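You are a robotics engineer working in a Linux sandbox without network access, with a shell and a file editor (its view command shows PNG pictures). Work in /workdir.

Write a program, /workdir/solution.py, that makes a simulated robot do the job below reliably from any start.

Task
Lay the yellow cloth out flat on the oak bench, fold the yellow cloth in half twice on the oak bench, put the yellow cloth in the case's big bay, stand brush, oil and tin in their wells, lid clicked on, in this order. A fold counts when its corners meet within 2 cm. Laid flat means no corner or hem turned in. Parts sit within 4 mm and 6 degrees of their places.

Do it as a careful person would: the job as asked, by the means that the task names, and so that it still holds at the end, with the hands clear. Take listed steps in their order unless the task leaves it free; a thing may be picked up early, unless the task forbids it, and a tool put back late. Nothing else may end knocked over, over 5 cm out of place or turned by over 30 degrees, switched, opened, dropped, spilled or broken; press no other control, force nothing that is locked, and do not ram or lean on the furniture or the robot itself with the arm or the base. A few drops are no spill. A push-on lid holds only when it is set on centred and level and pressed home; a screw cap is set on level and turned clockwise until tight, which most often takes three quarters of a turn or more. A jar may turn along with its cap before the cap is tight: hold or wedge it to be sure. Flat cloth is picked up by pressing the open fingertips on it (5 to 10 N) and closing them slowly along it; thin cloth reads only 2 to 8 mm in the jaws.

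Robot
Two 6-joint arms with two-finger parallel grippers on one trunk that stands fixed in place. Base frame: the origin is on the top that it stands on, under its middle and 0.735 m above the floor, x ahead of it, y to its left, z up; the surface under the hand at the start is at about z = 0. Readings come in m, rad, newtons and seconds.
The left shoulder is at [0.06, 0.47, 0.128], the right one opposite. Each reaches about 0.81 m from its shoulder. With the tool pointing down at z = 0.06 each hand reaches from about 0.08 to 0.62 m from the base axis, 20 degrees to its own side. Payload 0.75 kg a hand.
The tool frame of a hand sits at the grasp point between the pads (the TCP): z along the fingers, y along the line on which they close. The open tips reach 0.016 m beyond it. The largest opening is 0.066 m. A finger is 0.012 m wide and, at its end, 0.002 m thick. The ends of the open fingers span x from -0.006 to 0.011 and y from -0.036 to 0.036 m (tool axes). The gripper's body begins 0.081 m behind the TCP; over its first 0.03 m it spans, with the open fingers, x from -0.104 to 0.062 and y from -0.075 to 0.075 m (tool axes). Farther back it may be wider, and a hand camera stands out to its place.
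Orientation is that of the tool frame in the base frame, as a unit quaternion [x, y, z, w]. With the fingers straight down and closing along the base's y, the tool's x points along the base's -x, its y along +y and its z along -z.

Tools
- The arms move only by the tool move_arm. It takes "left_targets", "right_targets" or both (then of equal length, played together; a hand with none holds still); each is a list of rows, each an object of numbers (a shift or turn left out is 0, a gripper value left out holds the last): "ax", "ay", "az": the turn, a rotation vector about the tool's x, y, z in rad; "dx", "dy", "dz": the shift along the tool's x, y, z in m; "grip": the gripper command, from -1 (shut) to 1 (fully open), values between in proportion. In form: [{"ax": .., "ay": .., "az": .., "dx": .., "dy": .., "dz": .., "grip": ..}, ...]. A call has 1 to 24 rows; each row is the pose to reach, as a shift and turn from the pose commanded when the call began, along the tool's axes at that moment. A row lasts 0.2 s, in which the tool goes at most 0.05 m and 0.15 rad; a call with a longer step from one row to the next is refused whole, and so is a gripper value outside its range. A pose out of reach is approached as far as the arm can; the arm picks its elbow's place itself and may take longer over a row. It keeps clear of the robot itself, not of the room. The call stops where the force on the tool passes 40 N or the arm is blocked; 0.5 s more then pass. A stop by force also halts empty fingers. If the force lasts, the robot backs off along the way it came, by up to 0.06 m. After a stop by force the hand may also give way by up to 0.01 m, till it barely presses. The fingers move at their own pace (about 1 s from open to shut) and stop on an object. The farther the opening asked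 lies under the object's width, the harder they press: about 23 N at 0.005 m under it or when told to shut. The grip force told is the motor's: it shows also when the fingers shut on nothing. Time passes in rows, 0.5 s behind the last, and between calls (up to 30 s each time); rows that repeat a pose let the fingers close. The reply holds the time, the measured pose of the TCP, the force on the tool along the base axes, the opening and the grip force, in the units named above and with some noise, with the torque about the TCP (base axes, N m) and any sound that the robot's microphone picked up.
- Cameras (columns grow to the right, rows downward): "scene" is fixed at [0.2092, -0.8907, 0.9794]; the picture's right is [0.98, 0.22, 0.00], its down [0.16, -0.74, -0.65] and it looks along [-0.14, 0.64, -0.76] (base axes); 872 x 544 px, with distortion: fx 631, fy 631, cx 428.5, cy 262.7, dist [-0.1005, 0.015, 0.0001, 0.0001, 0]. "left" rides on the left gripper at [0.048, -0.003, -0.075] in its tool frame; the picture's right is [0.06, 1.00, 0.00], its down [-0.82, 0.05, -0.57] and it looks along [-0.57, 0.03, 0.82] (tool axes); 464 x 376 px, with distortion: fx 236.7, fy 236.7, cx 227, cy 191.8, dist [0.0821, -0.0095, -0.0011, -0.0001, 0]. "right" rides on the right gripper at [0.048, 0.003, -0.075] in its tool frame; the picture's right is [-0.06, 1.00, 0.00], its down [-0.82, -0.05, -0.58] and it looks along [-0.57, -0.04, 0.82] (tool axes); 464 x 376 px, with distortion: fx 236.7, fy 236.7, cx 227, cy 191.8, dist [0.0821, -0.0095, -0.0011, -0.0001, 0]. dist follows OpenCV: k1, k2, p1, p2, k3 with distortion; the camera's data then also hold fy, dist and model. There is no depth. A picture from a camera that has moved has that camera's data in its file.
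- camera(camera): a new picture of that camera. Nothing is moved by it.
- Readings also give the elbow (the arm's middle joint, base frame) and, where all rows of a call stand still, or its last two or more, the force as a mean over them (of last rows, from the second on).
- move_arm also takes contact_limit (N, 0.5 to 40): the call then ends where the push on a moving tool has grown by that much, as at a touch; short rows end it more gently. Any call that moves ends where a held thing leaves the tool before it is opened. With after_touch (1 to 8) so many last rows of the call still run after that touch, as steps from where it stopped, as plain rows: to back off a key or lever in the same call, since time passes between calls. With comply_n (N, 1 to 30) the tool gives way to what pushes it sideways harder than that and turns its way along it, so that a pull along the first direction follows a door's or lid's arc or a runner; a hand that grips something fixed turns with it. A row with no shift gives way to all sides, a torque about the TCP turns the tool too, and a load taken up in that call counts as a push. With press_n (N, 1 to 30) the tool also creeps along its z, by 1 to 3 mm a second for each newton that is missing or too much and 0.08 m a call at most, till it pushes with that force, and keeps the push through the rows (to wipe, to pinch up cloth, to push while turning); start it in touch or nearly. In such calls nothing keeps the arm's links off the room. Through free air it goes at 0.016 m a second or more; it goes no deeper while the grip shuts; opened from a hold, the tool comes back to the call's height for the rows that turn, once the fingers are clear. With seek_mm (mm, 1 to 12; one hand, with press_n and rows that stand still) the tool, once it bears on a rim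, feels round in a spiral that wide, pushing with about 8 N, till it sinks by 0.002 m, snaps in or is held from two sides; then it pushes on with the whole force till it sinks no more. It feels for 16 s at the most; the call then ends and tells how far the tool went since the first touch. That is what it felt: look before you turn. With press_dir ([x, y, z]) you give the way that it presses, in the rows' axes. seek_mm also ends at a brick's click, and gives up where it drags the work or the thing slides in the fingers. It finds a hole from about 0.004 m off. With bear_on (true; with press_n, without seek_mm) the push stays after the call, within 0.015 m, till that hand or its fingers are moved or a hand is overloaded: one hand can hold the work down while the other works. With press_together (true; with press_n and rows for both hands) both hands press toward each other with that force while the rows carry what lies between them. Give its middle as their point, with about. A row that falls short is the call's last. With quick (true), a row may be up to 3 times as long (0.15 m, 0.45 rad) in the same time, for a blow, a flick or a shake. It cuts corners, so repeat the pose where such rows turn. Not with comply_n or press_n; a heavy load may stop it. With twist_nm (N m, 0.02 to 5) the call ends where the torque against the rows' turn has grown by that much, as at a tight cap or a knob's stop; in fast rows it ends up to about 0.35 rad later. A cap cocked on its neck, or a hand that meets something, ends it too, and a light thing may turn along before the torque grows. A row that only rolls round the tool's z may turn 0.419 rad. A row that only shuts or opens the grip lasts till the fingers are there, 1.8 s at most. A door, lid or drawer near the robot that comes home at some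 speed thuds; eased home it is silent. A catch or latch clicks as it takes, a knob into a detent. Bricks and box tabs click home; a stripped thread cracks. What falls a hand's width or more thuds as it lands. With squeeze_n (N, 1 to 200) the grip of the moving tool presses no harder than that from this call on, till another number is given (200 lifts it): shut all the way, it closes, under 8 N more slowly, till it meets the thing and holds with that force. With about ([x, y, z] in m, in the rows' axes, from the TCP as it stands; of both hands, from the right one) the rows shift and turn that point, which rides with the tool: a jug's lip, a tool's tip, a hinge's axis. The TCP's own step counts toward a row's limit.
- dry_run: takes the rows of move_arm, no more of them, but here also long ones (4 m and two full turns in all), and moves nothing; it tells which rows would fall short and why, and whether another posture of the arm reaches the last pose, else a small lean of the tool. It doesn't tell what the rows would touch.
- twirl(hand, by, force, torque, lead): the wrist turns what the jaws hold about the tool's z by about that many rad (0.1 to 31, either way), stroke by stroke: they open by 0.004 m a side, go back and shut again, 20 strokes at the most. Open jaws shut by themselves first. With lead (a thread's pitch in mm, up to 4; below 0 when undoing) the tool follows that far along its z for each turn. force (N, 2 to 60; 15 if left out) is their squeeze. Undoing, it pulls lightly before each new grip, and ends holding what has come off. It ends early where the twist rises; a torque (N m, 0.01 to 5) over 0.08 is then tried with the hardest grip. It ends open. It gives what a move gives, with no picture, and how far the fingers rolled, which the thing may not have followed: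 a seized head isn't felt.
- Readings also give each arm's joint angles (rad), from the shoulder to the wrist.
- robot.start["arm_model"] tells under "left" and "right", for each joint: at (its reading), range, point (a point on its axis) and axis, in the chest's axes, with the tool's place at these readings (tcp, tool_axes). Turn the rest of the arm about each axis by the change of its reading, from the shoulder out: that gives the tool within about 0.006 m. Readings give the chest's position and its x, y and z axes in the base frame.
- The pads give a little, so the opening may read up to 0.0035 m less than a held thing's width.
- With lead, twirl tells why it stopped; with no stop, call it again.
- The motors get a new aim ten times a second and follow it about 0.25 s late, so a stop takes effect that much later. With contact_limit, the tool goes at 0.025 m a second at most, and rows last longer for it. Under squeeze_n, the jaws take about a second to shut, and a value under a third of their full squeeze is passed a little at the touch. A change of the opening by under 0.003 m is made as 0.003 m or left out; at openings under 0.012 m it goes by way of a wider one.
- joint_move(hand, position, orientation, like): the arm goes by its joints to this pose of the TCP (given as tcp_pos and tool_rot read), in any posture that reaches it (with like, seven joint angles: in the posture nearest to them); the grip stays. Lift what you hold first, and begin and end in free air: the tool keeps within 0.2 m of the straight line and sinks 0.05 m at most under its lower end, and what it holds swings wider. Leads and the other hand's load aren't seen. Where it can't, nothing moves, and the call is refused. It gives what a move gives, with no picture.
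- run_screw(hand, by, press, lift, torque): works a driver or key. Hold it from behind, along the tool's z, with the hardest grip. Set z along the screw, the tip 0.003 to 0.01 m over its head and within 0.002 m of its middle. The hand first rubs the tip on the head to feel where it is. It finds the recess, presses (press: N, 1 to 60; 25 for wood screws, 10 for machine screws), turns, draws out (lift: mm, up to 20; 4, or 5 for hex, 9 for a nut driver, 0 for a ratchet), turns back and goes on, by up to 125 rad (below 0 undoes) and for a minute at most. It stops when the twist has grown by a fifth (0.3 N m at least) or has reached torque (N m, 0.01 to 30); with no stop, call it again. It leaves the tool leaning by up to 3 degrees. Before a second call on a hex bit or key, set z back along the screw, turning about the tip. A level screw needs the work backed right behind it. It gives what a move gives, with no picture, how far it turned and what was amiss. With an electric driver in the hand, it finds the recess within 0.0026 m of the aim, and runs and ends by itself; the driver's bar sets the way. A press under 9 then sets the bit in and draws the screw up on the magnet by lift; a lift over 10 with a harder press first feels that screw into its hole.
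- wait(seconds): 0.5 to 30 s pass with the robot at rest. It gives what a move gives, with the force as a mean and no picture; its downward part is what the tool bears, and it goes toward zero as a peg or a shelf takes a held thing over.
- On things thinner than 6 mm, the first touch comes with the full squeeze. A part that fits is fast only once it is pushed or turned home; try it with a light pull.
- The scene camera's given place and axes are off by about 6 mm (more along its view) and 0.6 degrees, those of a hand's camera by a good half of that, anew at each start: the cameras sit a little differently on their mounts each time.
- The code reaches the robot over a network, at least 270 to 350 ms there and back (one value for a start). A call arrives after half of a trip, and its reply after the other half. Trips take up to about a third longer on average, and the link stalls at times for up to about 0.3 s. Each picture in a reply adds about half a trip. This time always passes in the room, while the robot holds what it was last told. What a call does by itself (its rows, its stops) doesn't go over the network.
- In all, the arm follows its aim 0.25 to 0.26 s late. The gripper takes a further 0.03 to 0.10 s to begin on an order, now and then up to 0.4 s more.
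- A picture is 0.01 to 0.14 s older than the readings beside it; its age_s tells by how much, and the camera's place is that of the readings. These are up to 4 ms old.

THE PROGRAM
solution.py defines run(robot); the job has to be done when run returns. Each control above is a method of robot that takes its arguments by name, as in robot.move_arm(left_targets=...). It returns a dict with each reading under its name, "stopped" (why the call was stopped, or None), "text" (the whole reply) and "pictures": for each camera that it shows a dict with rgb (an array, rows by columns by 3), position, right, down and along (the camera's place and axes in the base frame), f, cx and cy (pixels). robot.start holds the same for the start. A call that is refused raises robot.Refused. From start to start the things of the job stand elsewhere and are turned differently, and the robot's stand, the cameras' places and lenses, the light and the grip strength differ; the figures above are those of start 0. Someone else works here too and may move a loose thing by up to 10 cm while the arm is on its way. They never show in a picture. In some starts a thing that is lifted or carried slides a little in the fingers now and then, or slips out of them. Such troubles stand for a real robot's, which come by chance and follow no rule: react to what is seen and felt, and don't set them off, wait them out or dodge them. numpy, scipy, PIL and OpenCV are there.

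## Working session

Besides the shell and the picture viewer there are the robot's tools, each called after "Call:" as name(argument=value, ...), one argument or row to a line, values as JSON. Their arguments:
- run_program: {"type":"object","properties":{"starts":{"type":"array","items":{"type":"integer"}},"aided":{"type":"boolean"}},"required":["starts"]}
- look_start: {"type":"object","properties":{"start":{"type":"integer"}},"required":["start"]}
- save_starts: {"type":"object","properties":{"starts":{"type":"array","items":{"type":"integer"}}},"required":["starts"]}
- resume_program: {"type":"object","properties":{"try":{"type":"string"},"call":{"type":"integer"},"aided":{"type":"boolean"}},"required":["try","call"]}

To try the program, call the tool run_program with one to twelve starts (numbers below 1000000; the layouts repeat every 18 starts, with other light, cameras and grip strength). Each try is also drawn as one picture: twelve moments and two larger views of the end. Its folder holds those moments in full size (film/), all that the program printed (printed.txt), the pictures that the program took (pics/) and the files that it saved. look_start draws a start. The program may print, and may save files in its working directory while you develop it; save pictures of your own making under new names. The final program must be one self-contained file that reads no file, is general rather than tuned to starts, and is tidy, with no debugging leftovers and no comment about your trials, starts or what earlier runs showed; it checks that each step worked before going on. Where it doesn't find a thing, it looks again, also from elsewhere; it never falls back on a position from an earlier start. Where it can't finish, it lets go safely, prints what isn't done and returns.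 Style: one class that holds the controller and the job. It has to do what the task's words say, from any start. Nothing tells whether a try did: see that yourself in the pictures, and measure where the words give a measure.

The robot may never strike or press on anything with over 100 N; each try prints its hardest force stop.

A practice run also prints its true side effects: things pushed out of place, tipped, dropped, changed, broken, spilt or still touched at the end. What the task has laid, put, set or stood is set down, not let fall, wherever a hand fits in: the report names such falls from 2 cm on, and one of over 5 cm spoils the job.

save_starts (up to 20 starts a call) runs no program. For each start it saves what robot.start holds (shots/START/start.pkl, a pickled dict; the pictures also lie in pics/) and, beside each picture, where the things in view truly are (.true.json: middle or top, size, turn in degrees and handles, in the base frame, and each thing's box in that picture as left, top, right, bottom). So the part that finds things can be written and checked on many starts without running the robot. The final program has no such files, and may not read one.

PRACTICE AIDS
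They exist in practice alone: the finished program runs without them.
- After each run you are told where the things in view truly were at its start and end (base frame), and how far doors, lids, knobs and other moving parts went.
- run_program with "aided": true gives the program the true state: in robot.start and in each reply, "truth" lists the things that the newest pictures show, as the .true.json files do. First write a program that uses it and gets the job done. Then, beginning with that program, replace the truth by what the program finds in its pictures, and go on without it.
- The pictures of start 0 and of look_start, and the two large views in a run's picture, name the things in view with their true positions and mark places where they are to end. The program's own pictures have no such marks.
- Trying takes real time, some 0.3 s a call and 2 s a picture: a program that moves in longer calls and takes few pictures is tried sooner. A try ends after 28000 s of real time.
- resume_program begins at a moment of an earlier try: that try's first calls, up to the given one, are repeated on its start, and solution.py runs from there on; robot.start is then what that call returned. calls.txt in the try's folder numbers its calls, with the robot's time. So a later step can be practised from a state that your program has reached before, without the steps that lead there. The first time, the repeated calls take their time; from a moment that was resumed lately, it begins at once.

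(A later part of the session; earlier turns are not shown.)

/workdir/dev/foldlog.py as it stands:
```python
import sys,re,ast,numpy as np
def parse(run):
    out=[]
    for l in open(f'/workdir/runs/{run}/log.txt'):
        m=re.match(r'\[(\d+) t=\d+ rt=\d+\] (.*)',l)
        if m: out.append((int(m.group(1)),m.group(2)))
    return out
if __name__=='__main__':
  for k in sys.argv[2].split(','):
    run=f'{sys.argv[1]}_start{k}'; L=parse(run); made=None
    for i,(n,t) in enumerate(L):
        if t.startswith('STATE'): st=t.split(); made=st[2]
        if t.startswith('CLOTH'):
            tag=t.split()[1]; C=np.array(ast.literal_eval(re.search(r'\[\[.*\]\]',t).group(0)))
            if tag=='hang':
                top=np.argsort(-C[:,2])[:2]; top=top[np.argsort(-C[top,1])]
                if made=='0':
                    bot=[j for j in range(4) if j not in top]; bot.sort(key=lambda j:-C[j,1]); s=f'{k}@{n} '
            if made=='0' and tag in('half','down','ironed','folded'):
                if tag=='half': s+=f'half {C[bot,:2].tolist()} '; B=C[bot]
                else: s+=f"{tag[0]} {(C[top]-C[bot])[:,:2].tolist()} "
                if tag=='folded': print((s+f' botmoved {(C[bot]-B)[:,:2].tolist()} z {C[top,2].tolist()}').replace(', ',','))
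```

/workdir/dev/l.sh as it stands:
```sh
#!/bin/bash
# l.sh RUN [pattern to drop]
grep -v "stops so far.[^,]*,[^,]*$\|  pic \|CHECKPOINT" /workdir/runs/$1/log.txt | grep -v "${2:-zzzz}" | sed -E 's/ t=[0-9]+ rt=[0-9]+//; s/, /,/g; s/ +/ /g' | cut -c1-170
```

```bash
cd /workdir/dev; python3 ev.py 074; ./l.sh 074_start7 | tail -32; cat tagpics.py
```

```text
0 |@7 30 |@40 83 |@75 99 S0 b[3,14,4,15] str1 |@102 97 S0 b[4,14,1,4] F[22,5] |@136 50 S1 lb0.00 F2:137 |@191 26 S2 slid:138 |@200 26 S2 slid:138 |@209 26 S2 lb0.00 BAY:194 |@229 28
2 |@7 30 |@38 75 |@78 97 b[16,2,12,6] str1 |@105 97 S0 b[3,1,13,6] F[13,15] |@139 50 S1 lb0.00 F2:31 |@197 25 S2 slid:32 |@206 26 S2 lb0.00 BAY:264 |@226 45
3 |@9 28 |@38 50 |@74 95 b[13,6,1,2] str0 |@111 98 S0 b[6,6,6,12] F[2,14] |@154 50 S1 lb0.00 F2:27 |@209 27 S2 slid:27 |@218 27 S2 slid:27 |@227 27 S2 lb0.13 BAY:238 |@247 40
4 |@7 26 |@41 50 |@78 87 |@118 98 S0 b[6,3,2,14] str1 |@142 97 S0 b[1,2,2,11] F[23,14] |@176 50 S1 lb0.00 F2:17 |@231 27 S2 slid:17 |@240 27 S2 lb0.00 BAY:273 |@260 45
7 |@9 37 |@43 48 miss |@82 78 |@121 97 S0 b[8,8,12,0] str0 F[5,5] |@155 50 S1 lb0.00 F2:34 |@209 26 S2 lb0.00 BAY:159 |@229 25
10 |@10 31 |@45 83 |@83 98 S0 b[2,16,7,16] str2 |@120 96 S0 b[2,8,3,5] F[6,11] |@157 49 S1 lb0.00 F2:30 |@211 27 S2 slid:29 |@220 27 S2 lb0.00 BAY:245 |@240 43
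13 |@10 30 |@47 89 |@83 98 S0 b[2,6,8,13] str0 F[10,1] |@129 50 S1 NO FOLD PLAN |@157 45 |@190 47 S1 |@218 45
14 |@10 30 |@59 85 |@96 98 S0 b[7,6,6,7] str0 F[2,10] |@133 51 S1 lb0.00 F2:34 |@186 27 S2 slid:35 |@195 27 S2 lb0.00 BAY:25 |@215 26 S2
15 |@7 34 |@42 43 miss miss |@84 35 |@115 48 |@151 89 |@185 89 |@221 97 S0 b[11,3,8,4] str0 |@262 77
20 |@7 30 |@41 47 |@74 92 b[5,2,14,14] |@110 98 S0 b[6,10,3,4] str0 F[15,16] |@147 50 S1 lb0.00 F2:19 |@203 27 S2 slid:20 |@215 27 S2 lb0.00 BAY:204 |@236 28
21 |@7 28 |@39 42 |@75 95 b[6,14,20,1] str2 |@109 95 b[2,14,15,0] str1 |@129 95 S0 b[5,6,15,2] F[14,22] |@166 49 lb0.00 F2:32 |@220 27 S2 slid:31 |@229 27 S2 lb0.00 BAY:201 |@249 42
22 |@10 26 |@49 38 |@87 88 |@122 89 |@156 89 |@190 89 |@219 34 |@249 43
[192] CLOTH ironed [[326,0,10],[368,-85,1],[364,-82,3],[345,-67,13]] 0.26 0.025
[193] CLOTH ironed [[326,0,10],[368,-85,1],[364,-82,3],[345,-67,13]] 0.26 0.025
[199] CLOTH released [[337,-69,18],[368,-85,1],[364,-82,3],[345,-67,13]] 0.26 0.02
[202] CLOTH ironed [[338,-69,18],[368,-85,1],[364,-82,3],[345,-67,13]] 0.26 0.021
[203] CLOTH ironed [[338,-69,18],[368,-85,1],[364,-82,3],[345,-67,13]] 0.26 0.021
[204] CLOTH ironed [[338,-69,18],[368,-85,1],[364,-82,3],[345,-67,13]] 0.26 0.021
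[206] CLOTH folded [[338,-69,18],[368,-85,1],[364,-82,3],[345,-67,13]] 0.26 0.021
[206] GAPS folded [(0,1,38),(0,2,32),(0,3,8),(1,2,5),(1,3,31),(2,3,26)]
[209] CLOTH survey [[338,-69,18],[368,-85,1],[364,-82,3],[345,-67,13]] 0.26 0.021
[209] GAPS survey [(0,1,38),(0,2,32),(0,3,8),(1,2,5),(1,3,31),(2,3,26)]
[209] STATE seen 2 made 2 area 0.0252 open 0.26 ([160,160,157,161],7,[2,8,2,3],[1.9,1.9,2.1,2.1])
[211] case [-0.8 0. 0.7] 128 145 55.0
[213] sighted right [ 0. -2.]
[215] closed right [ 0.277 -0.0635 0.0058] off [-7.1 24.3 -5.8] F [-1.4,-5.0,9.9] open 0.0035 6.3
[216] pinch right [ 0.2878 -0.1054] yaw 0.21 tilt 0.0 True 0.0032
[217] CLOTH raised [[334,-29,57],[337,-83,21],[337,-60,59],[335,-35,51]] 0.22 0.063
[217] GAPS raised [(0,1,64),(0,2,31),(0,3,8),(1,2,44),(1,3,56),(2,3,26)]
[218] left behind right 1.0 0.0
[220] CLOTH in [[345,-319,41],[340,-196,17],[343,-351,21],[346,-323,33]] 0.24 0.055
[220] GAPS in [(0,2,37),(0,3,9),(2,3,30)]
[221] CLOTH opened [[343,-338,20],[340,-196,17],[349,-355,6],[345,-335,16]] 0.25 0.05
[222] CLOTH released [[343,-338,20],[340,-196,17],[349,-355,6],[345,-335,16]] 0.25 0.05
[224] CLOTH ironed [[343,-338,20],[340,-196,17],[349,-355,6],[345,-335,16]] 0.25 0.05
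[225] CLOTH ironed [[343,-338,20],[340,-196,17],[349,-355,6],[345,-334,16]] 0.25 0.05
[227] CLOTH bay [[343,-338,20],[340,-196,17],[349,-355,6],[345,-334,16]] 0.25 0.05
[227] GAPS bay [(0,2,22),(0,3,5),(2,3,23)]
[229] case [-0. 0.5 1.9] 116 131 51.0
[229] CLOTH survey [[343,-338,20],[340,-196,17],[349,-355,6],[345,-334,16]] 0.25 0.05
[229] GAPS survey [(0,2,22),(0,3,5),(2,3,23)]
[229] STATE seen None made bay area 0.0257 open 0.25 ([137,139,206,173],8,[1,3,8,13],[1.8,1.8,2.3,2.1])
[229] bay margin [ 0.012 -0.0163]
[230] END
from hooks import *
from mont import mont
# tagpics.py RUN starts tags cols w [lo hi] : pictures with true corners marked
ims=[]
for k in sys.argv[2].split(','):
    k,*rng=k.split(':'); lo,hi=map(int,rng) if rng else (0,9999)
    o=Off(f'{sys.argv[1]}_start{k}')
    for i,e in enumerate(o.L):
        if e['tag'] in sys.argv[3].split(',') and lo<=e['n']<=hi and (e['camera']!='scene' or len(sys.argv)>6):
            v=o.view(i); im=cv2.convertScaleAbs(v.rgb[...,::-1].copy(),alpha=1.25)
            for c,p in enumerate(o.thing('cloth',i)['own_corners']):
                u=project(v,np.array(p))
                if in_picture(v,u,0): cv2.circle(im,tuple(map(int,u)),3,(255,0,0),1); cv2.putText(im,f'{c}',(int(u[0])+4,int(u[1])-4),0,.4,(255,0,0))
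            ims.append((im,f"{k}@{e['n']} {e['camera'][0]} {e['tag']}"))
cv2.imwrite('/workdir/tmp/a.png',mont(ims,int(sys.argv[4]),int(sys.argv[5])))
```

```bash
cd /workdir/dev; for s in 2 4 10 14 20; do echo == $s; ./l.sh 074_start$s | grep -A9 -B3 "case \[" | grep -v GAPS | head -12 | cut -c1-150; done; sed -n 1,110p parts/00_head.py
```

```text
== 2
[4] case [ 0.2431 -0.2944 -0.0024]
[4] left [ 12. 5. -4. -28. 15. -4. 1. 3. 5. 2. 8. -2. -0. 0. -3.]
[4] right [ 24. -7. -1. -77. -22. -41. -1. -2. -2. -3. -1. -4. -0. 1. 1.]
[4] scene [ -9. 4. -10. -1. -4. 4.]
[7] CLOTH survey [[175,96,1],[123,18,1],[254,-7,1],[268,199,2]] 0.3 0.063
[7] STATE seen None made None area 0.0273 open 0.3 ([131,158,185,239],32,[16,0,5,41],[2.9,2.0,2.9,1.9])
[7] EARS 0
[10] sighted left [-4. 1.]
[12] closed left [0.2593 0.1668 0.0048] off [ -3.1 -19.8 -3.4] F [-1.8,7.7,10.5] open 0.002 19.6
--
[197] CLOTH survey [[344,-120,1],[336,-122,7],[335,-139,4],[313,-117,14]] 0.25 0.019
[197] STATE seen 2 made 2 area 0.0248 open 0.25 ([156,161,158,158],5,[5,7,4,2],[2.3,1.8,2.0,1.9])
== 4
[4] case [ 0.2363 -0.2946 -0.0144]
[4] left [-22. 9. 2. 45. -27. -41. -3. 3. 8. 1. 11. -2. -4. 1. 2.]
[4] right [-19. -5. -7. 0. 53. -5. 3. -3. -2. 6. 8. -2. 0. -3. -0.]
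[4] scene [ -9. 5. -10. 0. -1. 2.]
[7] CLOTH survey [[178,100,1],[143,-11,1],[245,9,1],[289,169,1]] 0.26 0.066
[7] STATE seen None made None area 0.0229 open 0.26 ([113,228,116,202],31,[4,5,39,3],[2.9,1.7,2.8,2.0])
[7] EARS 0
[9] sighted left [4. 2.]
[11] closed left [0.2882 0.1575 0.0064] off [ -4.4 -17.4 -1.8] F [-3.7,6.9,10.9] open 0.0017 24.8
--
[231] CLOTH survey [[317,-124,5],[319,-120,13],[317,-124,1],[311,-108,1]] 0.27 0.02
[231] STATE seen 2 made 2 area 0.0249 open 0.27 ([163,156,161,156],10,[17,15,1,1],[2.2,2.1,1.9,1.8])
== 10
[4] case [ 0.24 -0.2881 0.0039]
[4] left [-1. 0. -4. 12. 14. 5. 2. -0. 0. 10. 3. 1. -1. -0. 1.]
[4] right [ 8. -3. -12. -18. -6. -86. -2. -0. -2. -5. -0. 8. -1. -2. 0.]
[4] scene [-2. -7. 9. 0. 2. 1.]
[10] CLOTH survey [[213,60,1],[175,-23,1],[283,-38,4],[299,182,1]] 0.31 0.053
[10] STATE seen None made None area 0.0296 open 0.31 ([139,252,149,201],40,[4,20,53,2],[2.8,2.6,2.9,1.9])
[10] EARS 0
[14] sighted left [ 2. -0.]
[16] closed left [0.2967 0.155 0.0019] off [ -1.5 -17.2 -6.3] F [-3.4,9.1,12.7] open 0.0018 32.8
--
[211] CLOTH survey [[331,-115,1],[333,-110,6],[334,-130,1],[311,-111,22]] 0.27 0.022
[211] STATE seen 2 made 2 area 0.0249 open 0.27 ([157,155,164,158],2,[4,3,6,2],[2.0,2.0,2.0,1.9])
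== 14
[4] case [ 0.2379 -0.2922 -0.0027]
[4] left [-2. 6. -7. -2. 2. 39. 0. 0. 1. -2. -1. 0. -3. 1. -0.]
[4] right [ -4. -7. -3. -10. 21. 44. 0. -2. -1. 2. 5. 5. -3. -1. -5.]
[4] scene [ 0. 3. -1. -1. 5. 4.]
[10] CLOTH survey [[222,43,1],[184,-24,1],[310,-57,1],[319,133,2]] 0.3 0.051
[10] STATE seen None made None area 0.0285 open 0.3 ([111,219,170,205],31,[11,0,30,11],[3.1,2.7,2.7,1.9])
[10] EARS 0
[13] sighted left [ 2. -0.]
[15] closed left [0.3161 0.1012 0.0024] off [ -2.1 -18.5 -5.8] F [-4.0,8.6,10.3] open 0.0019 20.7
--
[186] CLOTH survey [[319,-128,1],[315,-123,7],[330,-136,3],[310,-108,15]] 0.27 0.021
[186] STATE seen 2 made 2 area 0.0257 open 0.27 ([168,159,159,161],10,[12,6,2,8],[1.8,2.0,2.0,1.9])
== 20
[4] case [ 0.2411 -0.2907 0.0049]
[4] left [ 13. 4. -3. -27. 18. -10. 2. 2. 4. 6. 7. 0. -1. -1. -4.]
[4] right [ 33. -7. 1. -78. -25. -40. -1. 1. -2. -2. 11. -4. -3. 4. -5.]
[4] scene [-5. 9. 10. -3. -6. 11.]
[7] CLOTH survey [[175,96,1],[123,18,1],[254,-7,1],[268,199,2]] 0.3 0.063
[7] STATE seen None made None area 0.0277 open 0.3 ([131,159,185,239],32,[16,1,6,38],[2.8,2.0,2.9,1.8])
[7] EARS 0
[9] sighted left [3. 1.]
[11] closed left [0.2679 0.1707 0.0036] off [ 0.1 -16.8 -4.5] F [-3.3,7.2,10.8] open 0.0013 30.0
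--
[203] CLOTH survey [[326,-116,4],[321,-109,12],[336,-118,1],[317,-116,1]] 0.27 0.018
[203] STATE seen 2 made 2 area 0.0256 open 0.27 ([168,157,165,161],11,[16,19,4,2],[2.3,2.6,1.7,2.0])
"""Lay out and fold the cloth, then pack cloth, brush, oil and tin into the care case.

The joint readings are off by some degrees, so the program first calibrates both arms and all
cameras on the case. From then on every pose is the true pose of the middle between the fingertips.
"""
from itertools import combinations, product
from types import SimpleNamespace

import cv2
import numpy as np
from scipy.ndimage import gaussian_filter1d, map_coordinates, minimum_filter1d
from scipy.optimize import least_squares
from scipy.spatial.transform import Rotation

HANDS = ("left", "right")
UP = np.array([0.0, 0.0, 1.0])

# The robot.
TIP = np.array([0.003, 0.0, 0.016])  # middle between the fingertips, tool frame
OPEN = 0.066
FINGERS_DOWN = np.diag([-1.0, 1.0, -1.0])
VIEW_ANGLE = 0.38  # between the fingers' direction and the camera's best line of sight
ELBOW_LIMIT = 0.555  # the bench stands in a corner: an elbow's y stays under this
# Balls (x, y, z, radius; from the fingertips, tool axes) that enclose a gripper.
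GRIPPER = np.array([[0, 0, -0.014, 0.018], [0.047, 0, -0.098, 0.018], [-0.085, 0, -0.125, 0.034], [-0.04, 0, -0.135, 0.025],
                    [0, 0, -0.16, 0.04], [0, 0, -0.215, 0.045]]
                   + [[0, side * y, z, radius] for side in (1, -1) for y, z, radius in
                      ((0.022, -0.04, 0.026), (0.03, -0.075, 0.027), (0.052, -0.108, 0.028), (0.018, -0.112, 0.033))])
MAST_RADIUS = 0.05  # the trunk's mast stands on the origin
SHOULDERS = {"left": np.array([0.06, 0.47]), "right": np.array([0.06, -0.47])}
# Spread of an arm's errors: joint offsets, base shift, turn and shift of the camera on its mount.
ARM_SPREAD = np.r_[np.radians([2, 1, 1, 3, 2, 2]), [0.005] * 3, [0.007] * 3, [0.004] * 3]
SCENE_SPREAD = np.r_[[0.012] * 3, [0.008] * 3]

# The bench.
BACK_WALL = 0.61
BENCH_MIDDLE, BENCH_HALF = np.array([0.19, 0.03]), np.array([0.35, 0.57])  # of the part where things may stand
# Where (x, y, yaw) the left hand looks for the things from; the right one's places are mirrored.
LOOKOUTS = ((0.25, 0.25, -1.6), (0.25, 0.2, 1.6), (0.3, 0.35, 0.8), (0.25, 0.1, 0.8), (0.35, 0.4, -2.8), (0.15, 0.25, -2.8),
            (0.25, 0.2, -2.0), (0.3, 0.35, 0.4), (0.35, 0.15, -0.8))
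STORE_SPOTS = [np.array(spot) for spot in product(np.arange(0.28, 0.49, 0.025), (0.4, 0.45, 0.5))]
RELAY_SPOTS = ((0.22, -0.02), (0.3, 0.0), (0.2, 0.06), (0.3, 0.05))  # which both hands reach

# The case in its own frame: x points from the wells to the big bay.
CASE_HALF = (0.158, 0.114)
CASE_WALL, CASE_RIM, CASE_FLOOR, CASE_BLOCK = 0.004, 0.031, 0.004, 0.020
BAY_MIDDLE, BAY_HALF = np.array([0.047, 0.0, CASE_FLOOR]), np.array([0.107, 0.11])
WELLS = {"brush": (-0.1115, -0.068, 0.022), "oil": (-0.1115, -0.005, 0.016), "tin": (-0.1115, 0.065, 0.027)}

# The things: radius, height, and the height and width at which the fingertips take them. They are known by their level rims:
# height, radius, the arc that shows (rad, to both sides of the camera) and the tone inside. `base` shows when they are held.
THINGS = {"tin": SimpleNamespace(radius=0.026, height=0.025, hold=0.017, width=0.052,
                                 rims=((0.025, 0.0244, 0.1, 1.45, "wax"), (0.025, 0.0244, 1.7, 3.05, "wax")),
                                 base=((0.0, 0.026, 0.05, 0.9, "bright"),)),
          "lid": SimpleNamespace(radius=0.0285, height=0.012, hold=0.004, width=0.057,
                                 rims=((0.012, 0.0281, 0.1, 1.45, "blue"), (0.012, 0.0281, 1.7, 3.05, "blue")),
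                                 base=((0.012, 0.0281, 0.05, 1.0, "blue"),)),
          "oil": SimpleNamespace(radius=0.015, height=0.080, hold=0.035, width=0.030,
                                 rims=((0.08, 0.009, 1.3, 3.05, "grey"), (0.05, 0.0147, 1.2, 1.9, "amber")),
                                 base=((0.0, 0.015, 0.05, 0.9, "yellow"),)),
          "brush": SimpleNamespace(radius=0.021, height=0.064, hold=0.04, width=0.027,
                                   rims=((0.0157, 0.021, 0.05, 0.6, "wood"), (0.0157, 0.021, 0.6, 1.1, "wood"),
                                         (0.0, 0.0208, 0.05, 1.0, "bristle")),
                                   base=((0.0157, 0.021, 0.05, 0.9, "bright"),))}
LID_SEAT = 0.016  # of the lid's lower rim over the tin's foot, once it has clicked

# The cloth.
LAYER, PRESSED_LAYER = 0.002, 0.00115  # its thickness
ROUNDS = 14  # of spreading and folding, at the most
CLOTH_SPOT = np.array([0.29, 0.04])  # the middle of the bench, where both hands reach
MAP_RANGE = ((-0.1, 0.63), (-0.42, 0.48))  # of the bench, mapped at 1 mm
# Hand positions (x, z) that lay hanging cloth down toward the robot and away from it; the hem is dragged straight first.
LAY_NEAR = ((0.55, 0.335), (0.52, 0.3), (0.39, 0.25), (0.31, 0.19), (0.225, 0.09), (0.18, 0.03), (0.165, 0.012))
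LAY_FAR = ((0.11, 0.335), (0.125, 0.3), (0.25, 0.252), (0.32, 0.19), (0.405, 0.09), (0.45, 0.025), (0.475, 0.011))
CORNER_SPOTS = (-0.008, 0.006, 0.02)  # where a released corner is pressed flat, outward of the pinch
# The way of a fingertip that strokes a corner flat: along one hem, and in from it.
STROKE = ((-0.062, 0.022), (-0.03, 0.02), (-0.008, 0.007), (0.012, -0.003))
# The first fold: where the hands turn back, how far apart they are, and how far behind the corners beneath they end.
TURNING_POINT, FOLD_SPAN, FIRST_INSET = np.array([0.145, 0.035]), 0.278, 0.023
# Hand positions (x from the turning point, z, share of the turn to look) that lay the lower half down.
LOWER_HALF = ((0.37, 0.34, 0.0), (0.32, 0.3, 0.0), (0.25, 0.27, 0.0), (0.18, 0.25, 0.3), (0.09, 0.205, 0.7),
              (0.0, 0.15, 1.0), (0.035, 0.14, 1.0))
# The second fold: how far the carried corners are from their goal, how high, the share of the jaws' turn, their lean and splay.
SECOND_INSET = (0.032, 0.022)
FOLD_ARC = ((0.139, 0.12, 0.5, 0.2, 0.55), (0.139, 0.12, 0.6, -0.45, 0.55), (0.094, 0.11, 0.9, -0.35, 0.4),
            (0.062, 0.09, 1.0, -0.15, 0.15), (0.034, 0.062, 1.0, 0.0, 0.0), (0.006, 0.036, 1.0, 0.0, 0.0),
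            (0.0, 0.017, 1.0, 0.0, 0.0))


class Unfinished(Exception):
    """A step could not be done."""


def turn(vector):
    """Rotation matrix of a rotation vector."""
    return cv2.Rodrigues(np.asarray(vector, float))[0]


def turn_of(matrix):
    """Rotation vector of a rotation matrix."""
    return Rotation.from_matrix(matrix).as_rotvec()


def about_y(angle):
    c, s = np.cos(angle), np.sin(angle)
    return np.array([[c, 0, s], [0, 1, 0], [-s, 0, c]])


def about_z(angle):
    c, s = np.cos(angle), np.sin(angle)
```

```bash
cd /workdir/dev; for s in 2 3 4 10 14 20 21; do echo == $s; ./l.sh 074_start$s | grep -v GAPS | tail -22 | grep -E "survey|slid|sighted|closed|pinch|raised|CLOTH in" | head -7| cut -c1-150; done; cat parts/30_cloth_see.py; grep -n "def cloth_tip" -A10 parts/00_head.py
```

```text
== 2
[203] CLOTH slid [[345,-89,1],[337,-91,7],[336,-108,4],[314,-85,14]] 0.26 0.018
[206] CLOTH survey [[345,-89,1],[337,-91,7],[336,-108,4],[314,-85,14]] 0.26 0.018
[210] sighted right [0. 0.]
[212] closed right [ 0.266 -0.0663 0.0062] off [-1.7 25. -5.4] F [-2.3,-4.8,10.2] open 0.0027 8.2
[213] pinch right [ 0.267 -0.1093] yaw -0.04 tilt 0.0 True 0.0025
[214] CLOTH raised [[341,-81,1],[333,-82,6],[319,-90,40],[310,-55,64]] 0.24 0.067
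[217] CLOTH in [[344,-85,1],[328,-116,4],[353,-348,23],[330,-321,47]] 0.43 0.052
== 3
[224] CLOTH slid [[344,-87,1],[337,-84,2],[344,-110,1],[347,-96,1]] 0.27 0.018
[227] CLOTH survey [[344,-87,1],[337,-84,2],[344,-110,1],[347,-96,1]] 0.27 0.018
[231] sighted right [-0. -1.]
[233] closed right [ 0.2785 -0.0659 0.0044] off [ 2.6 21.8 -7.2] F [-4.1,-8.1,14.7] open 0.0092 29.4
[234] pinch right [ 0.2732 -0.1055] yaw -0.15 tilt 0.0 True 0.0085
[235] CLOTH raised [[343,-76,1],[335,-74,2],[345,-98,1],[341,-77,39]] 0.27 0.065
[238] CLOTH in [[349,-102,1],[343,-107,2],[410,-205,43],[358,-343,13]] 0.39 0.05
== 4
[237] CLOTH slid [[318,-94,5],[321,-90,13],[318,-94,1],[313,-78,1]] 0.27 0.02
[240] CLOTH survey [[318,-94,5],[321,-90,13],[318,-94,1],[313,-78,1]] 0.27 0.02
[244] sighted right [0. 0.]
[246] closed right [ 0.2528 -0.0658 0.0039] off [-0.4 27. -7.7] F [-1.6,-6.7,10.9] open 0.0038 24.8
[247] pinch right [ 0.2529 -0.1108] yaw -0.02 tilt 0.0 True 0.0032
[248] CLOTH raised [[306,-74,33],[315,-72,39],[319,-81,4],[311,-65,1]] 0.24 0.064
[251] CLOTH in [[343,-337,11],[350,-336,19],[327,-87,1],[314,-67,1]] 0.43 0.045
== 10
[217] CLOTH slid [[331,-86,1],[333,-81,6],[334,-101,1],[312,-82,22]] 0.27 0.022
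[220] CLOTH survey [[331,-86,1],[333,-81,6],[334,-101,1],[312,-82,22]] 0.27 0.022
[224] sighted right [0. 2.]
[226] closed right [ 0.2563 -0.0616 0.0037] off [-1.4 22.4 -7.9] F [-1.6,-6.4,10.9] open 0.0024 32.9
[227] pinch right [ 0.2577 -0.102 ] yaw -0.0 tilt 0.0 True 0.0023
[228] CLOTH raised [[327,-81,1],[328,-78,5],[304,-89,38],[310,-52,64]] 0.24 0.066
[231] CLOTH in [[334,-94,1],[332,-106,3],[350,-336,19],[338,-318,43]] 0.41 0.046
== 14
[192] CLOTH slid [[323,-98,1],[319,-93,7],[333,-106,4],[314,-77,15]] 0.27 0.019
[195] CLOTH survey [[323,-98,1],[319,-93,7],[333,-106,4],[314,-77,15]] 0.27 0.019
[199] sighted right [-0. -1.]
[201] closed right [ 0.2549 -0.0577 0.0077] off [ 2.3 29. -3.9] F [-2.6,-8.2,12.1] open 0.0054 21.3
[202] pinch right [ 0.2511 -0.1046] yaw -0.08 tilt 0.0 True 0.0035
[203] CLOTH raised [[313,-80,28],[313,-63,41],[319,-74,60],[317,-47,49]] 0.22 0.063
[206] CLOTH in [[354,-331,6],[348,-329,23],[355,-344,41],[347,-317,34]] 0.24 0.044
== 20
[209] CLOTH slid [[327,-84,4],[323,-77,12],[338,-86,1],[318,-84,1]] 0.27 0.019
[215] CLOTH survey [[327,-84,4],[323,-77,12],[338,-86,1],[318,-84,1]] 0.27 0.019
[220] sighted right [0. 0.]
[222] closed right [ 0.2617 -0.0528 0.0058] off [-0.8 25.1 -5.8] F [-0.4,-5.3,10.3] open 0.0066 11.8
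[223] pinch right [ 0.2613 -0.0958] yaw -0.06 tilt 0.0 True 0.0036
[224] CLOTH raised [[323,-52,49],[321,-48,59],[339,-58,39],[315,-70,10]] 0.24 0.063
[227] CLOTH in [[344,-336,35],[342,-331,43],[361,-335,17],[291,-154,15]] 0.25 0.06
== 21
[226] CLOTH slid [[299,-98,1],[320,-81,1],[315,-72,2],[318,-75,18]] 0.27 0.025
[229] CLOTH survey [[299,-98,1],[320,-81,1],[315,-72,2],[318,-75,18]] 0.27 0.025
[233] sighted right [-0. -2.]
[235] closed right [ 0.2604 -0.0522 0.0061] off [ 2.9 25.6 -5.5] F [-2.1,-5.4,11.0] open 0.0047 4.4
[236] pinch right [ 0.2557 -0.0957] yaw -0.09 tilt 0.0 True 0.0023
[237] CLOTH raised [[287,-55,72],[315,-76,3],[314,-67,3],[311,-55,39]] 0.23 0.073
[240] CLOTH in [[315,-335,57],[300,-162,2],[296,-160,4],[338,-318,24]] 0.39 0.057
    # ------------------------------------------------------------------ seeing the cloth

    def map_cloth(self, views, z=0.003):
        """The cloth's outline from above, as these views show it, or None."""
        points = grid(*MAP_RANGE, 0.001, z)
        total, weights, close = (np.zeros(points.shape[:2], np.float32) for _ in range(3))
        for view in views:
            pixels = project(view, points)
            rays = view.pos - points
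            steep = rays[..., 2] / norm(rays)
            seen = in_picture(view, pixels) & (sample(view.robot, pixels) < 0.5) & (rays @ view.rot[:, 2] < 0)
            weight = seen * steep**8 / rays[..., 2] ** 3
            total += weight * sample(view.yellowness - view.redness, pixels)
            weights += weight
            if view.camera in HANDS:
                close = np.maximum(close, seen * steep)
        yellow = total / (weights + 1e-9)
        count, labels = cv2.connectedComponents(cv2.morphologyEx((yellow > 0.34).astype(np.uint8), cv2.MORPH_OPEN, disc(1)))
        strong = np.bincount(labels[yellow > 0.55], minlength=count)
        strong[0] = 0
        if strong.max() < 3000:
            return None
        parts = np.isin(labels, np.flatnonzero((strong > 150) & (strong > 0.4 * np.bincount(labels.ravel()))))
        joined = cv2.morphologyEx((parts | (labels == strong.argmax())).astype(np.uint8), cv2.MORPH_CLOSE, disc(3))
        border = max(cv2.findContours(joined, cv2.RETR_EXTERNAL, cv2.CHAIN_APPROX_NONE)[0], key=cv2.contourArea)
        mask = cv2.fillPoly(np.zeros_like(joined), [border], 1)
        outline = resample(gaussian_filter1d(map_points(border[:, 0, ::-1]), 1.2, axis=0, mode="wrap"))
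        area = cross(outline, np.roll(outline, -1, 0)).sum() / 2
        rim = cv2.morphologyEx(mask, cv2.MORPH_GRADIENT, disc(8))
        return SimpleNamespace(outline=outline if area > 0 else outline[::-1], area=abs(area), mask=mask, views=views,
                               middle=map_points(np.argwhere(mask).mean(0)), unseen=rim & (close < 0.8))

    def look_down(self, hand, spot, height):
        """A view of a spot from above it; the other hand makes room."""
        tip = at(spot, height)
        toward = heading(spot - SHOULDERS[hand])
        choices = [(tip - at(back * along(toward), 0.0), toward + shift) for back in np.arange(0.0, 0.25, 0.03)
                   for shift in (0.0, 0.8, -0.8)]
        poses = [(point, hand_viewing(point, at(spot, 0.0), yaw)) for point, yaw in choices]
        pose = next((pose for pose in poses if self.slack(hand, *pose) > 0.05 and room_gap(*pose) > 0.01), None)
        if pose is None:
            return None
        self.make_room(other(hand), pose)
        self.travel(hand, *pose, OPEN)
        return self.look(hand)

    def make_room(self, hand, pose):
        """Park this hand if it is near a pose that the other one is to take."""
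        if hands_gap(self.pose(hand), pose) < 0.12 or norm(self.pose(hand)[0][:2] - pose[0][:2]) < 0.3:
            self.park(hand)

    def survey_cloth(self, spot=None, z=0.003):
        """Map the cloth, looking down on it until all of its outline is seen."""
        views = [self.look("scene")]
        cloth = self.map_cloth(views, z)
        spots = [cloth.middle] if spot is None and cloth else [] if spot is None else [spot]
        spots += [CLOTH_SPOT + [0.0, y] for y in (0.0, 0.2, -0.2)]
        for _ in range(6):
            hand = "left" if spots[0][1] > -0.03 else "right"
            view = self.look_down(hand, spots.pop(0), 0.27)
            views += [view] if view else []
            cloth = self.map_cloth(views, z)
            if cloth:
                count, _, stats, middles = cv2.connectedComponentsWithStats(cloth.unseen)
                if count == 1 or stats[1:, 4].max() < 150:
                    break
                spots = [map_points(middles[1 + stats[1:, 4].argmax(), ::-1])]
            elif not spots:
                break
        if cloth is None:
            raise Unfinished("the cloth was not found")
        return cloth

    def cloth_tips(self, cloth):
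        """Tips of the outline: place, way inward, and how much each looks like a true corner."""
        outline = cloth.outline
        fine, middle, coarse = (tip_angles(outline, reach) for reach in (7, 15, 30))
        blend = fine + middle + 0.5 * coarse
        tips = []
        for k in np.flatnonzero((blend == minimum_filter1d(blend, 41, mode="wrap")) & (middle < 2.6)):
            ahead, behind = (unit(outline[(k + step) % len(outline)] - outline[k]) for step in (28, -28))
            inward = heading(ahead) + coarse[k] / 2
            score = -2.0 * max(0, fine[k] - 1.8) - 1.5 * max(0, middle[k] - 1.75) - max(0, abs(coarse[k] - 1.55) - 0.25)
            tips.append(cloth_tip(outline[k], wrap(inward), pointed=middle[k] < 2.1, score=score))
        return tips

    def fit_box(self, cloth):
        """The outline as a four-sided figure: its corners, and how far the outline strays from it."""
        outline = cloth.outline
        corners = cv2.boxPoints(cv2.minAreaRect((outline * 1000).astype(np.float32))).astype(float) / 1000
        if cross(corners[1] - corners[0], corners[2] - corners[1]) < 0:
            corners = corners[::-1]
        marks = [int(norm(outline - corner).argmin()) for corner in corners]
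        lines, bulge = [], 0.0
        for start, end in zip(marks, np.roll(marks, -1)):
            side = np.roll(outline, -start, 0)[:(end - start) % len(outline)]
            if len(side) < 40:
                return None
            line = cv2.fitLine(side[12:-12].astype(np.float32), cv2.DIST_L1, 0, 1e-4, 1e-4).ravel().astype(float)
            lines.append((line[2:], line[:2]))
            bulge = max(bulge, np.abs(cross(line[:2], side[12:-12] - line[2:])).max())
        corners = np.array([p + d * cross(q - p, e) / (cross(d, e) + 1e-9)
                            for (p, d), (q, e) in zip(lines, lines[-1:] + lines[:-1])])
        return SimpleNamespace(corners=corners, tips=outline[marks], bulge=bulge,
                               sides=norm(np.roll(corners, -1, 0) - corners),
                               blunt=np.array([norm(outline - corner).min() for corner in corners]),
                               points=minimum_filter1d(tip_angles(outline, 10), 13, mode="wrap")[marks])

285:def cloth_tip(point, inward, layers=1, pointed=True, score=0.0, opening=0.042):
286-    """A place on the cloth's outline to pinch at, with the outer finger coming down `outside` beyond it."""
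287-    return SimpleNamespace(point=point, inward=inward, layers=layers, pointed=pointed, score=score,
288-                           opening=opening, outside=0.01)
289-
290-
291-def cross(a, b):
292-    return a[..., 0] * b[..., 1] - a[..., 1] * b[..., 0]
293-
294-
```

```bash
cd /workdir/dev; python3 tagpics.py 074 2:208:216,4:242:250,10:222:230,3:229:237,7:211:219,20:218:226 sight_tip,left_behind 4 464; sed -n 1,334p parts/10_motion.py
```

```text
class Job:
    """The controller and the job."""

    def __init__(self, robot):
        self.robot = robot
        self.reading = robot.start
        self.arms = {hand: self.describe_arm(hand) for hand in HANDS}
        self.errors = {"left": np.zeros(15), "right": np.zeros(15), "scene": np.zeros(6)}
        self.sightings = []
        self.wood = {}
        self.case = None
        self.places = {}
        self.feet = {}
        self.packed = []
        self.heap = None
        self.retry = False
        self.heard = ""
        self.done = []
        self.missed = []
        self.chance = np.random.default_rng(0)
        self.last_round = SimpleNamespace(points=[], edge=False, area=0.0)
        self.floor = dict.fromkeys(HANDS, 0.0)

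    # ------------------------------------------------------------------ kinematics

    def describe_arm(self, hand):
        """Link sizes, joint ranges, camera mount and command state of one arm."""
        model = self.robot.start["arm_model"][hand]
        points = np.array(model["point"])
        sense = np.sign(model["axis"][0][2])
        upper = points[3] - points[1]
        crank = np.arcsin(upper[:2] @ along(sense * model["at"][0]) / norm(upper)) - model["at"][1]
        zero = np.array([0, crank, -crank, 0, 0, 0])
        position, rotation = self.read_tool(hand)
        picture = self.robot.start["pictures"][hand]
        camera_axes = np.column_stack([picture["right"], picture["down"], picture["along"]])
        return SimpleNamespace(
            shoulder=points[1] + self.robot.start["chest position"],
            links=(norm(upper), norm(points[5] - points[3]), norm(model["tcp"] - points[5])),
            signs=np.array([sense, 1, 1, sense, 1, sense]),
            zero=zero,
            limits=np.array(model["range"])[[0, 1, 3, 4, 5, 6]] + zero[:, None],
            mount=(rotation.T @ (picture["position"] - position), turn(turn_of(rotation.T @ camera_axes))),
            command=(position, rotation),
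            drift=np.zeros(6),
            goal=None,
        )

    def read_tool(self, hand):
        rotation = Rotation.from_quat(self.reading[f"{hand}_tool_rot"]).as_matrix()
        return np.array(self.reading[f"{hand}_tcp_pos"]), rotation

    def forward(self, hand, angles):
        """TCP pose at these joint angles."""
        arm = self.arms[hand]
        waist = about_z(angles[0])
        upper, fore = waist @ about_y(angles[1]), waist @ about_y(angles[1] + angles[2])
        tool = fore @ about_z(angles[3]) @ about_y(angles[4]) @ about_z(angles[5])
        return arm.shoulder + np.column_stack([upper[:, 2], fore[:, 2], tool[:, 2]]) @ arm.links, tool

    def inverse(self, hand, position, rotation):
        """Joint angles for a TCP pose, elbow up and wrist unflipped."""
        arm = self.arms[hand]
        upper, fore, tool = arm.links
        wrist = position - tool * rotation[:, 2] - arm.shoulder
        waist = heading(wrist)
        elbow = np.arccos(np.clip((wrist @ wrist - upper**2 - fore**2) / (2 * upper * fore), -1, 1))
        lift = np.arctan2(norm(wrist[:2]), wrist[2]) - np.arctan2(fore * np.sin(elbow), upper + fore * np.cos(elbow))
        rest = (about_z(waist) @ about_y(lift + elbow)).T @ rotation
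        return np.array([waist, lift, elbow, np.arctan2(rest[1, 2], rest[0, 2]),
                         np.arccos(np.clip(rest[2, 2], -1, 1)), np.arctan2(rest[2, 1], -rest[2, 0])])

    def true_tool(self, hand, angles, errors):
        position, rotation = self.forward(hand, angles + errors[:6])
        return position + errors[6:9], rotation

    def pose(self, hand):
        """True pose of the fingertips."""
        position, rotation = self.true_tool(hand, self.inverse(hand, *self.read_tool(hand)), self.errors[hand])
        return position + rotation @ TIP, rotation

    def angles_for(self, hand, tip, rotation):
        """Joint readings at which the fingertips truly have this pose."""
        errors = self.errors[hand]
        return self.inverse(hand, tip - rotation @ TIP - errors[6:9], rotation) - errors[:6]

    def slack(self, hand, tip, rotation):
        """How far (rad) this pose keeps the joints from their ends, the arm from a stretch, the elbow from the room."""
        arm = self.arms[hand]
        angles = self.angles_for(hand, tip, rotation)
        elbow = arm.shoulder[1] + arm.links[0] * np.sin(angles[0]) * np.sin(angles[1])
        return min((angles - arm.limits[:, 0]).min(), (arm.limits[:, 1] - angles).min(),
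                   angles[2] - 0.3, angles[4] - 0.2, 1.7 - abs(angles[3]), (ELBOW_LIMIT - elbow) / arm.links[0] + 0.05)

    def reachable(self, hand, tip, rotation, margin=0.1):
        """This rotation, leant to or from the shoulder as far as the arm needs it to hold the fingertips there."""
        axis = np.cross(unit(at(np.asarray(tip)[:2] - SHOULDERS[hand], 0.0)), UP)
        best = (-np.inf, rotation)
        for lean, side in product(np.arange(0, 1.0, 0.05), (1, -1)):
            leant = turn(side * lean * axis) @ rotation
            best = max(best, (self.slack(hand, tip, leant), leant), key=lambda entry: entry[0])
            if best[0] > margin:
                break
        return best[1]

    def upright(self, hand, tip, yaw, lean=(0.0, 0.0)):
        """Fingers as nearly down as the arm can hold them there."""
        return self.reachable(hand, tip, hand_down(yaw, lean))

    def opening(self, hand):
        return self.reading[f"{hand}_opening"]

    # ------------------------------------------------------------------ motion

    def call(self, control, **arguments):
        reply = getattr(self.robot, control)(**arguments)
        if "left_tcp_pos" in reply:
            self.reading = reply
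            self.heard += reply["text"].partition("heard:")[2]
        return reply

    def between(self, hand, start, end, count):
        """`count` poses on the straight way from one pose to another; big turns follow the joints."""
        first, last = self.angles_for(hand, *start), self.angles_for(hand, *end)
        change = turn_of(start[1].T @ end[1])
        poses = []
        for share in np.arange(1, count + 1) / count:
            if abs(last[5] - first[5]) > 2.0 or norm(change) > 2.0:
                rotation = self.true_tool(hand, first + share * (last - first), self.errors[hand])[1]
            else:
                rotation = start[1] @ turn(share * change)
            poses.append((start[0] + share * (end[0] - start[0]), rotation))
        return poses

    def rows_needed(self, hand, start, end, step):
        rotations = [start[1]] + [rotation for _, rotation in self.between(hand, start, end, 6)]
        sweep = 6 * max(norm(turn_of(a.T @ b)) for a, b in zip(rotations, rotations[1:]))
        return max(1, int(np.ceil(max(norm(end[0] - start[0]) / step, sweep / 0.125))))

    def command_for(self, hand, angles, before):
        """Pose to command so that the soft joints, coming from `before`, end at `angles`."""
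        arm = self.arms[hand]
        arm.drift = np.clip(arm.drift + (angles - before) / 0.004, -1, 1)
        out = np.sin(angles[1])
        sag = np.array([0, 0.013 + 0.014 * out, 0.007, 0, 0, 0])
        friction = np.array([0.002, 0.011 + 0.007 * out, 0.005, 0.001, 0.002, 0.002])
        return self.forward(hand, angles - sag + friction * arm.drift)

    def move(self, ways, step=0.04, free=True, **options):
        """Take the hands together through waypoints: {hand: [(tip, rotation[, opening]), ...]}.

        `free` says that nothing holds the hands back (or along which axes): what they end off by is fed into the next move.
        Returns why the move stopped early, or None.
        """
        poses = {hand: [self.pose(hand)] for hand in ways}
        openings = {hand: [] for hand in ways}
        for points in zip(*ways.values()):
            ends = {hand: (np.asarray(point[0], float), point[1]) for hand, point in zip(ways, points)}
            count = max(self.rows_needed(hand, poses[hand][-1], ends[hand], step) for hand in ways)
            for hand, point in zip(ways, points):
                poses[hand] += self.between(hand, poses[hand][-1], ends[hand], count)
                openings[hand] += [point[2] if len(point) > 2 else None] * count
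        commands = {}
        for hand in ways:
            angles = [self.angles_for(hand, *pose) for pose in poses[hand]]
            commands[hand] = [(*self.command_for(hand, now, before), opening)
                              for before, now, opening in zip(angles, angles[1:], openings[hand])]
            self.arms[hand].goal = poses[hand][-1]
        stopped = self.send(commands, **options)
        if not stopped:
            for hand in ways:
                arm = self.arms[hand]
                off = (self.pose(hand)[0] - arm.goal[0]) * free
                if norm(off) < 0.03:
                    arm.command = (arm.command[0] + 0.7 * off, arm.command[1])
        return stopped

    def send(self, commands, **options):
        """Play commanded TCP poses {hand: [(position, rotation, opening), ...]} as rows of move_arm."""
        rows = {hand: [] for hand in commands}
        last = {hand: self.arms[hand].command for hand in commands}
        for targets in zip(*commands.values()):
            changes = {hand: (target[0] - last[hand][0], turn_of(last[hand][1].T @ target[1]))
                       for hand, target in zip(commands, targets)}
            count = max(int(max(norm(shift) / 0.048, norm(spin) / 0.145)) + 1 for shift, spin in changes.values())
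            for hand, target in zip(commands, targets):
                shift, spin = changes[hand]
                rows[hand] += [(last[hand][0] + shift * k / count, last[hand][1] @ turn(spin * k / count), target[2])
                               for k in range(1, count + 1)]
                last[hand] = target[:2]
        total = len(next(iter(rows.values())))
        size = int(np.ceil(total / np.ceil(total / 22)))
        for first in range(0, total, size):
            part = {hand: rows[hand][first:first + size] for hand in rows}
            reply = self.call("move_arm", **options,
                              **{f"{hand}_targets": [self.row(hand, *row) for row in part[hand]] for hand in part})
            for hand in part:
                self.track_command(hand, part[hand], reply)
            if reply["stopped"] or "hand out of reach" in reply["text"]:
                return reply["stopped"] or "out of reach"
        return None

    def row(self, hand, position, rotation, opening):
        origin, axes = self.arms[hand].command
        values = np.r_[axes.T @ (position - origin), turn_of(axes.T @ rotation)]
        row = dict(zip(("dx", "dy", "dz", "ax", "ay", "az"), values.tolist()))
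        if opening is not None:
            row["grip"] = float(np.clip(2 * opening / OPEN - 1, -1, 1))
        return row

    def track_command(self, hand, rows, reply):
        """Keep track of the commanded pose, which the readings do not tell."""
        arm = self.arms[hand]
        if f"{hand} hand out of reach" in reply["text"]:
            arm.command = self.read_tool(hand)
        elif reply["stopped"]:
            position, rotation = self.read_tool(hand)
            corners = [arm.command] + [row[:2] for row in rows]
            passed = [(a[0] + share * (b[0] - a[0]), a[1] @ turn(share * turn_of(a[1].T @ b[1])))
                      for a, b in zip(corners, corners[1:]) for share in np.linspace(0, 1, 9)]
            nearest = min(passed, key=lambda pose: norm(pose[0] - position) + 0.1 * norm(turn_of(pose[1].T @ rotation)))
            arm.command = nearest if norm(nearest[0] - position) < 0.02 else (position, rotation)
        else:
            arm.command = rows[-1][:2]

    def go(self, hand, *points, **options):
        """One hand through waypoints."""
        return self.move({hand: list(points)}, **options)

    def route(self, hand, start, end, height):
        """Waypoints from one pose to another: up to `height`, round the shoulder, and down."""
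        shoulder = SHOULDERS[hand]
        ways = [tip[:2] - shoulder for tip, _ in (start, end)]
        first, last = (np.array([norm(way), heading(way), max(tip[2], height)]) for way, (tip, _) in zip(ways, (start, end)))
        count = max(1, int(np.ceil(max(norm(ways[1] - ways[0]) / 0.12, abs(last[1] - first[1]) / 0.35))))
        points = []
        for (radius, angle, z), (_, turned) in zip(np.linspace(first, last, count + 1),
                                                   [start] + self.between(hand, start, end, count)):
            point = at(shoulder + radius * along(angle), z)
            points.append((point, self.reachable(hand, point, turned, 0.05)))
        return points[int(start[0][2] > height - 0.005):len(points) - int(end[0][2] > height - 0.005)] + [end]

    def clearance(self, points, spare=None):
        """Least distance of points from the case, the heap of cloth and the things on the bench, but for `spare`.

        A fourth column makes the points balls of that radius.
        """
        points, radii = points[:, :3], points[:, 3:].sum(1)
        gaps = [np.maximum(norm(points[:, :2] - foot[:2]) - THINGS[name].radius, points[:, 2] - foot[2] - THINGS[name].height) - radii
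                for name, foot in self.feet.items() if name != spare and (name, spare) != ("tin", "lid")]
        if self.case is not None:
            local = np.abs((points - at(self.case, 0.0)) @ about_z(self.case[2]))
            outside = (local[:, :2] - CASE_HALF).max(1)
            gaps.append(np.minimum(np.maximum(np.abs(outside + CASE_WALL / 2) - CASE_WALL / 2, points[:, 2] - CASE_RIM),
                                   np.maximum(outside, points[:, 2] - CASE_FLOOR)) - radii)
        if self.heap is not None:
            cells = (points[:, :2] - map_points((0, 0))) * 1000
            gaps.append(np.maximum(np.maximum(sample(self.heap, cells[:, ::-1], 1.0), points[:, 2] - 0.035) - radii, 0.002))
        return min((gap.min() for gap in gaps), default=1.0)

    def things_gap(self, tip, rotation, opening, spare=None):
        """The clearance of a gripper."""
        return min(self.clearance(np.c_[balls(tip, rotation), GRIPPER[:, 3]][1:], spare),
                   self.clearance(finger_points(tip, rotation, opening), spare))

    def way_gap(self, hand, points):
        """Least clearance of a hand, once under way, along these waypoints."""
        there = self.pose(other(hand))
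        poses = [self.pose(hand)]
        for point in points:
            poses += self.between(hand, poses[-1], point, 3)
        return min(min(hands_gap(pose, there) - 0.01, room_gap(*pose), self.things_gap(*pose, OPEN),
                       self.slack(hand, *pose) + 0.01) for pose in poses[1:])

    def travel(self, hand, tip, rotation, opening=None, height=0.14, **options):
        """One hand to a pose, over whatever stands on the bench and round the other hand."""
        start, end = self.pose(hand), (np.asarray(tip, float), rotation)
        way = self.route(hand, start, end, height)
        gap = self.way_gap(hand, way)
        wanted = min(0.012, self.way_gap(hand, [start]), hands_gap(end, self.pose(other(hand))) - 0.01,
                     room_gap(*end), self.things_gap(*end, OPEN)) - 0.003
        for reach, rise, angle in product((0.07, 0.14), (0.02, 0.1), np.arange(8) * np.pi / 4):
            if gap >= wanted:
                break
            shift = at(reach * along(angle), rise)
            leave, arrive = (start[0] + shift, start[1]), (end[0] + shift, end[1])
            for detour in ([leave] + self.route(hand, leave, end, height), self.route(hand, start, arrive, height) + [end]):
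                gap, way = max((gap, way), (self.way_gap(hand, detour), detour), key=lambda entry: entry[0])
        if gap < wanted:
            self.note("tight way", hand, round(gap, 3), start[0], end[0], np.min([[hands_gap(p, self.pose(other(hand))), room_gap(*p), self.things_gap(*p, OPEN), self.slack(hand, *p)] for p in way], axis=0), self.angles_for(hand, *start), self.angles_for(hand, *end))
        return self.go(hand, *[(*point, opening) for point in way], **options)

    def settle(self, *hands, within=0.001, tries=3):
        """Trim the hands onto their goals."""
        for _ in range(tries):
            off = [hand for hand in hands if norm(self.pose(hand)[0] - self.arms[hand].goal[0]) > within]
            if not off:
                return
            self.move({hand: [self.arms[hand].goal] for hand in off})

    def descend(self, hand, depth, step=0.002, push=3.5, trimmed=0.0):
        """Lower a hand from its goal in small steps until it bears with this force, or lags as if it did.

        For the first `trimmed` metres it is steered sideways too.
        """
        tip, rotation = self.arms[hand].goal
        forces, lags = [], []
        for drop in np.arange(step, depth + step / 2, step):
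            stopped = self.go(hand, (tip - drop * UP, rotation), free=np.array([1, 1, 0]) * (drop < trimmed))
            forces.append(self.reading[f"{hand}_force"][2])
            lags.append(self.pose(hand)[0][2] - tip[2] + drop)
            friction = np.clip(np.median(forces[:3]), 4.5, 12.0)
            if stopped or forces[-1] > friction + push or lags[-1] > min(lags) + 0.0008 * push:
                break
        self.note("descend", hand, np.round(forces, 0), np.round(np.array(lags) * 1000, 1)[-4:], self.pose(hand)[0])

    def set_jaws(self, hands, openings, **options):
        """Run the jaws through these openings while the hands keep their commanded poses."""
        return self.send({hand: [(*self.arms[hand].command, opening) for opening in openings] for hand in hands},
                         **options)

    def sync(self, hand):
        """Make the commanded pose known by a joint move to where the hand is."""
        arm = self.arms[hand]
        position, rotation = self.read_tool(hand)
        joints = np.insert((self.inverse(hand, position, rotation) - arm.zero) * arm.signs, 2, 0.0)
        try:
            self.call("joint_move", hand=hand, position=position.tolist(),
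                      orientation=Rotation.from_matrix(rotation).as_quat().tolist(), like=joints.tolist())
        except self.robot.Refused:
            pass
        arm.command = (position, rotation)
        arm.goal = self.pose(hand)
```

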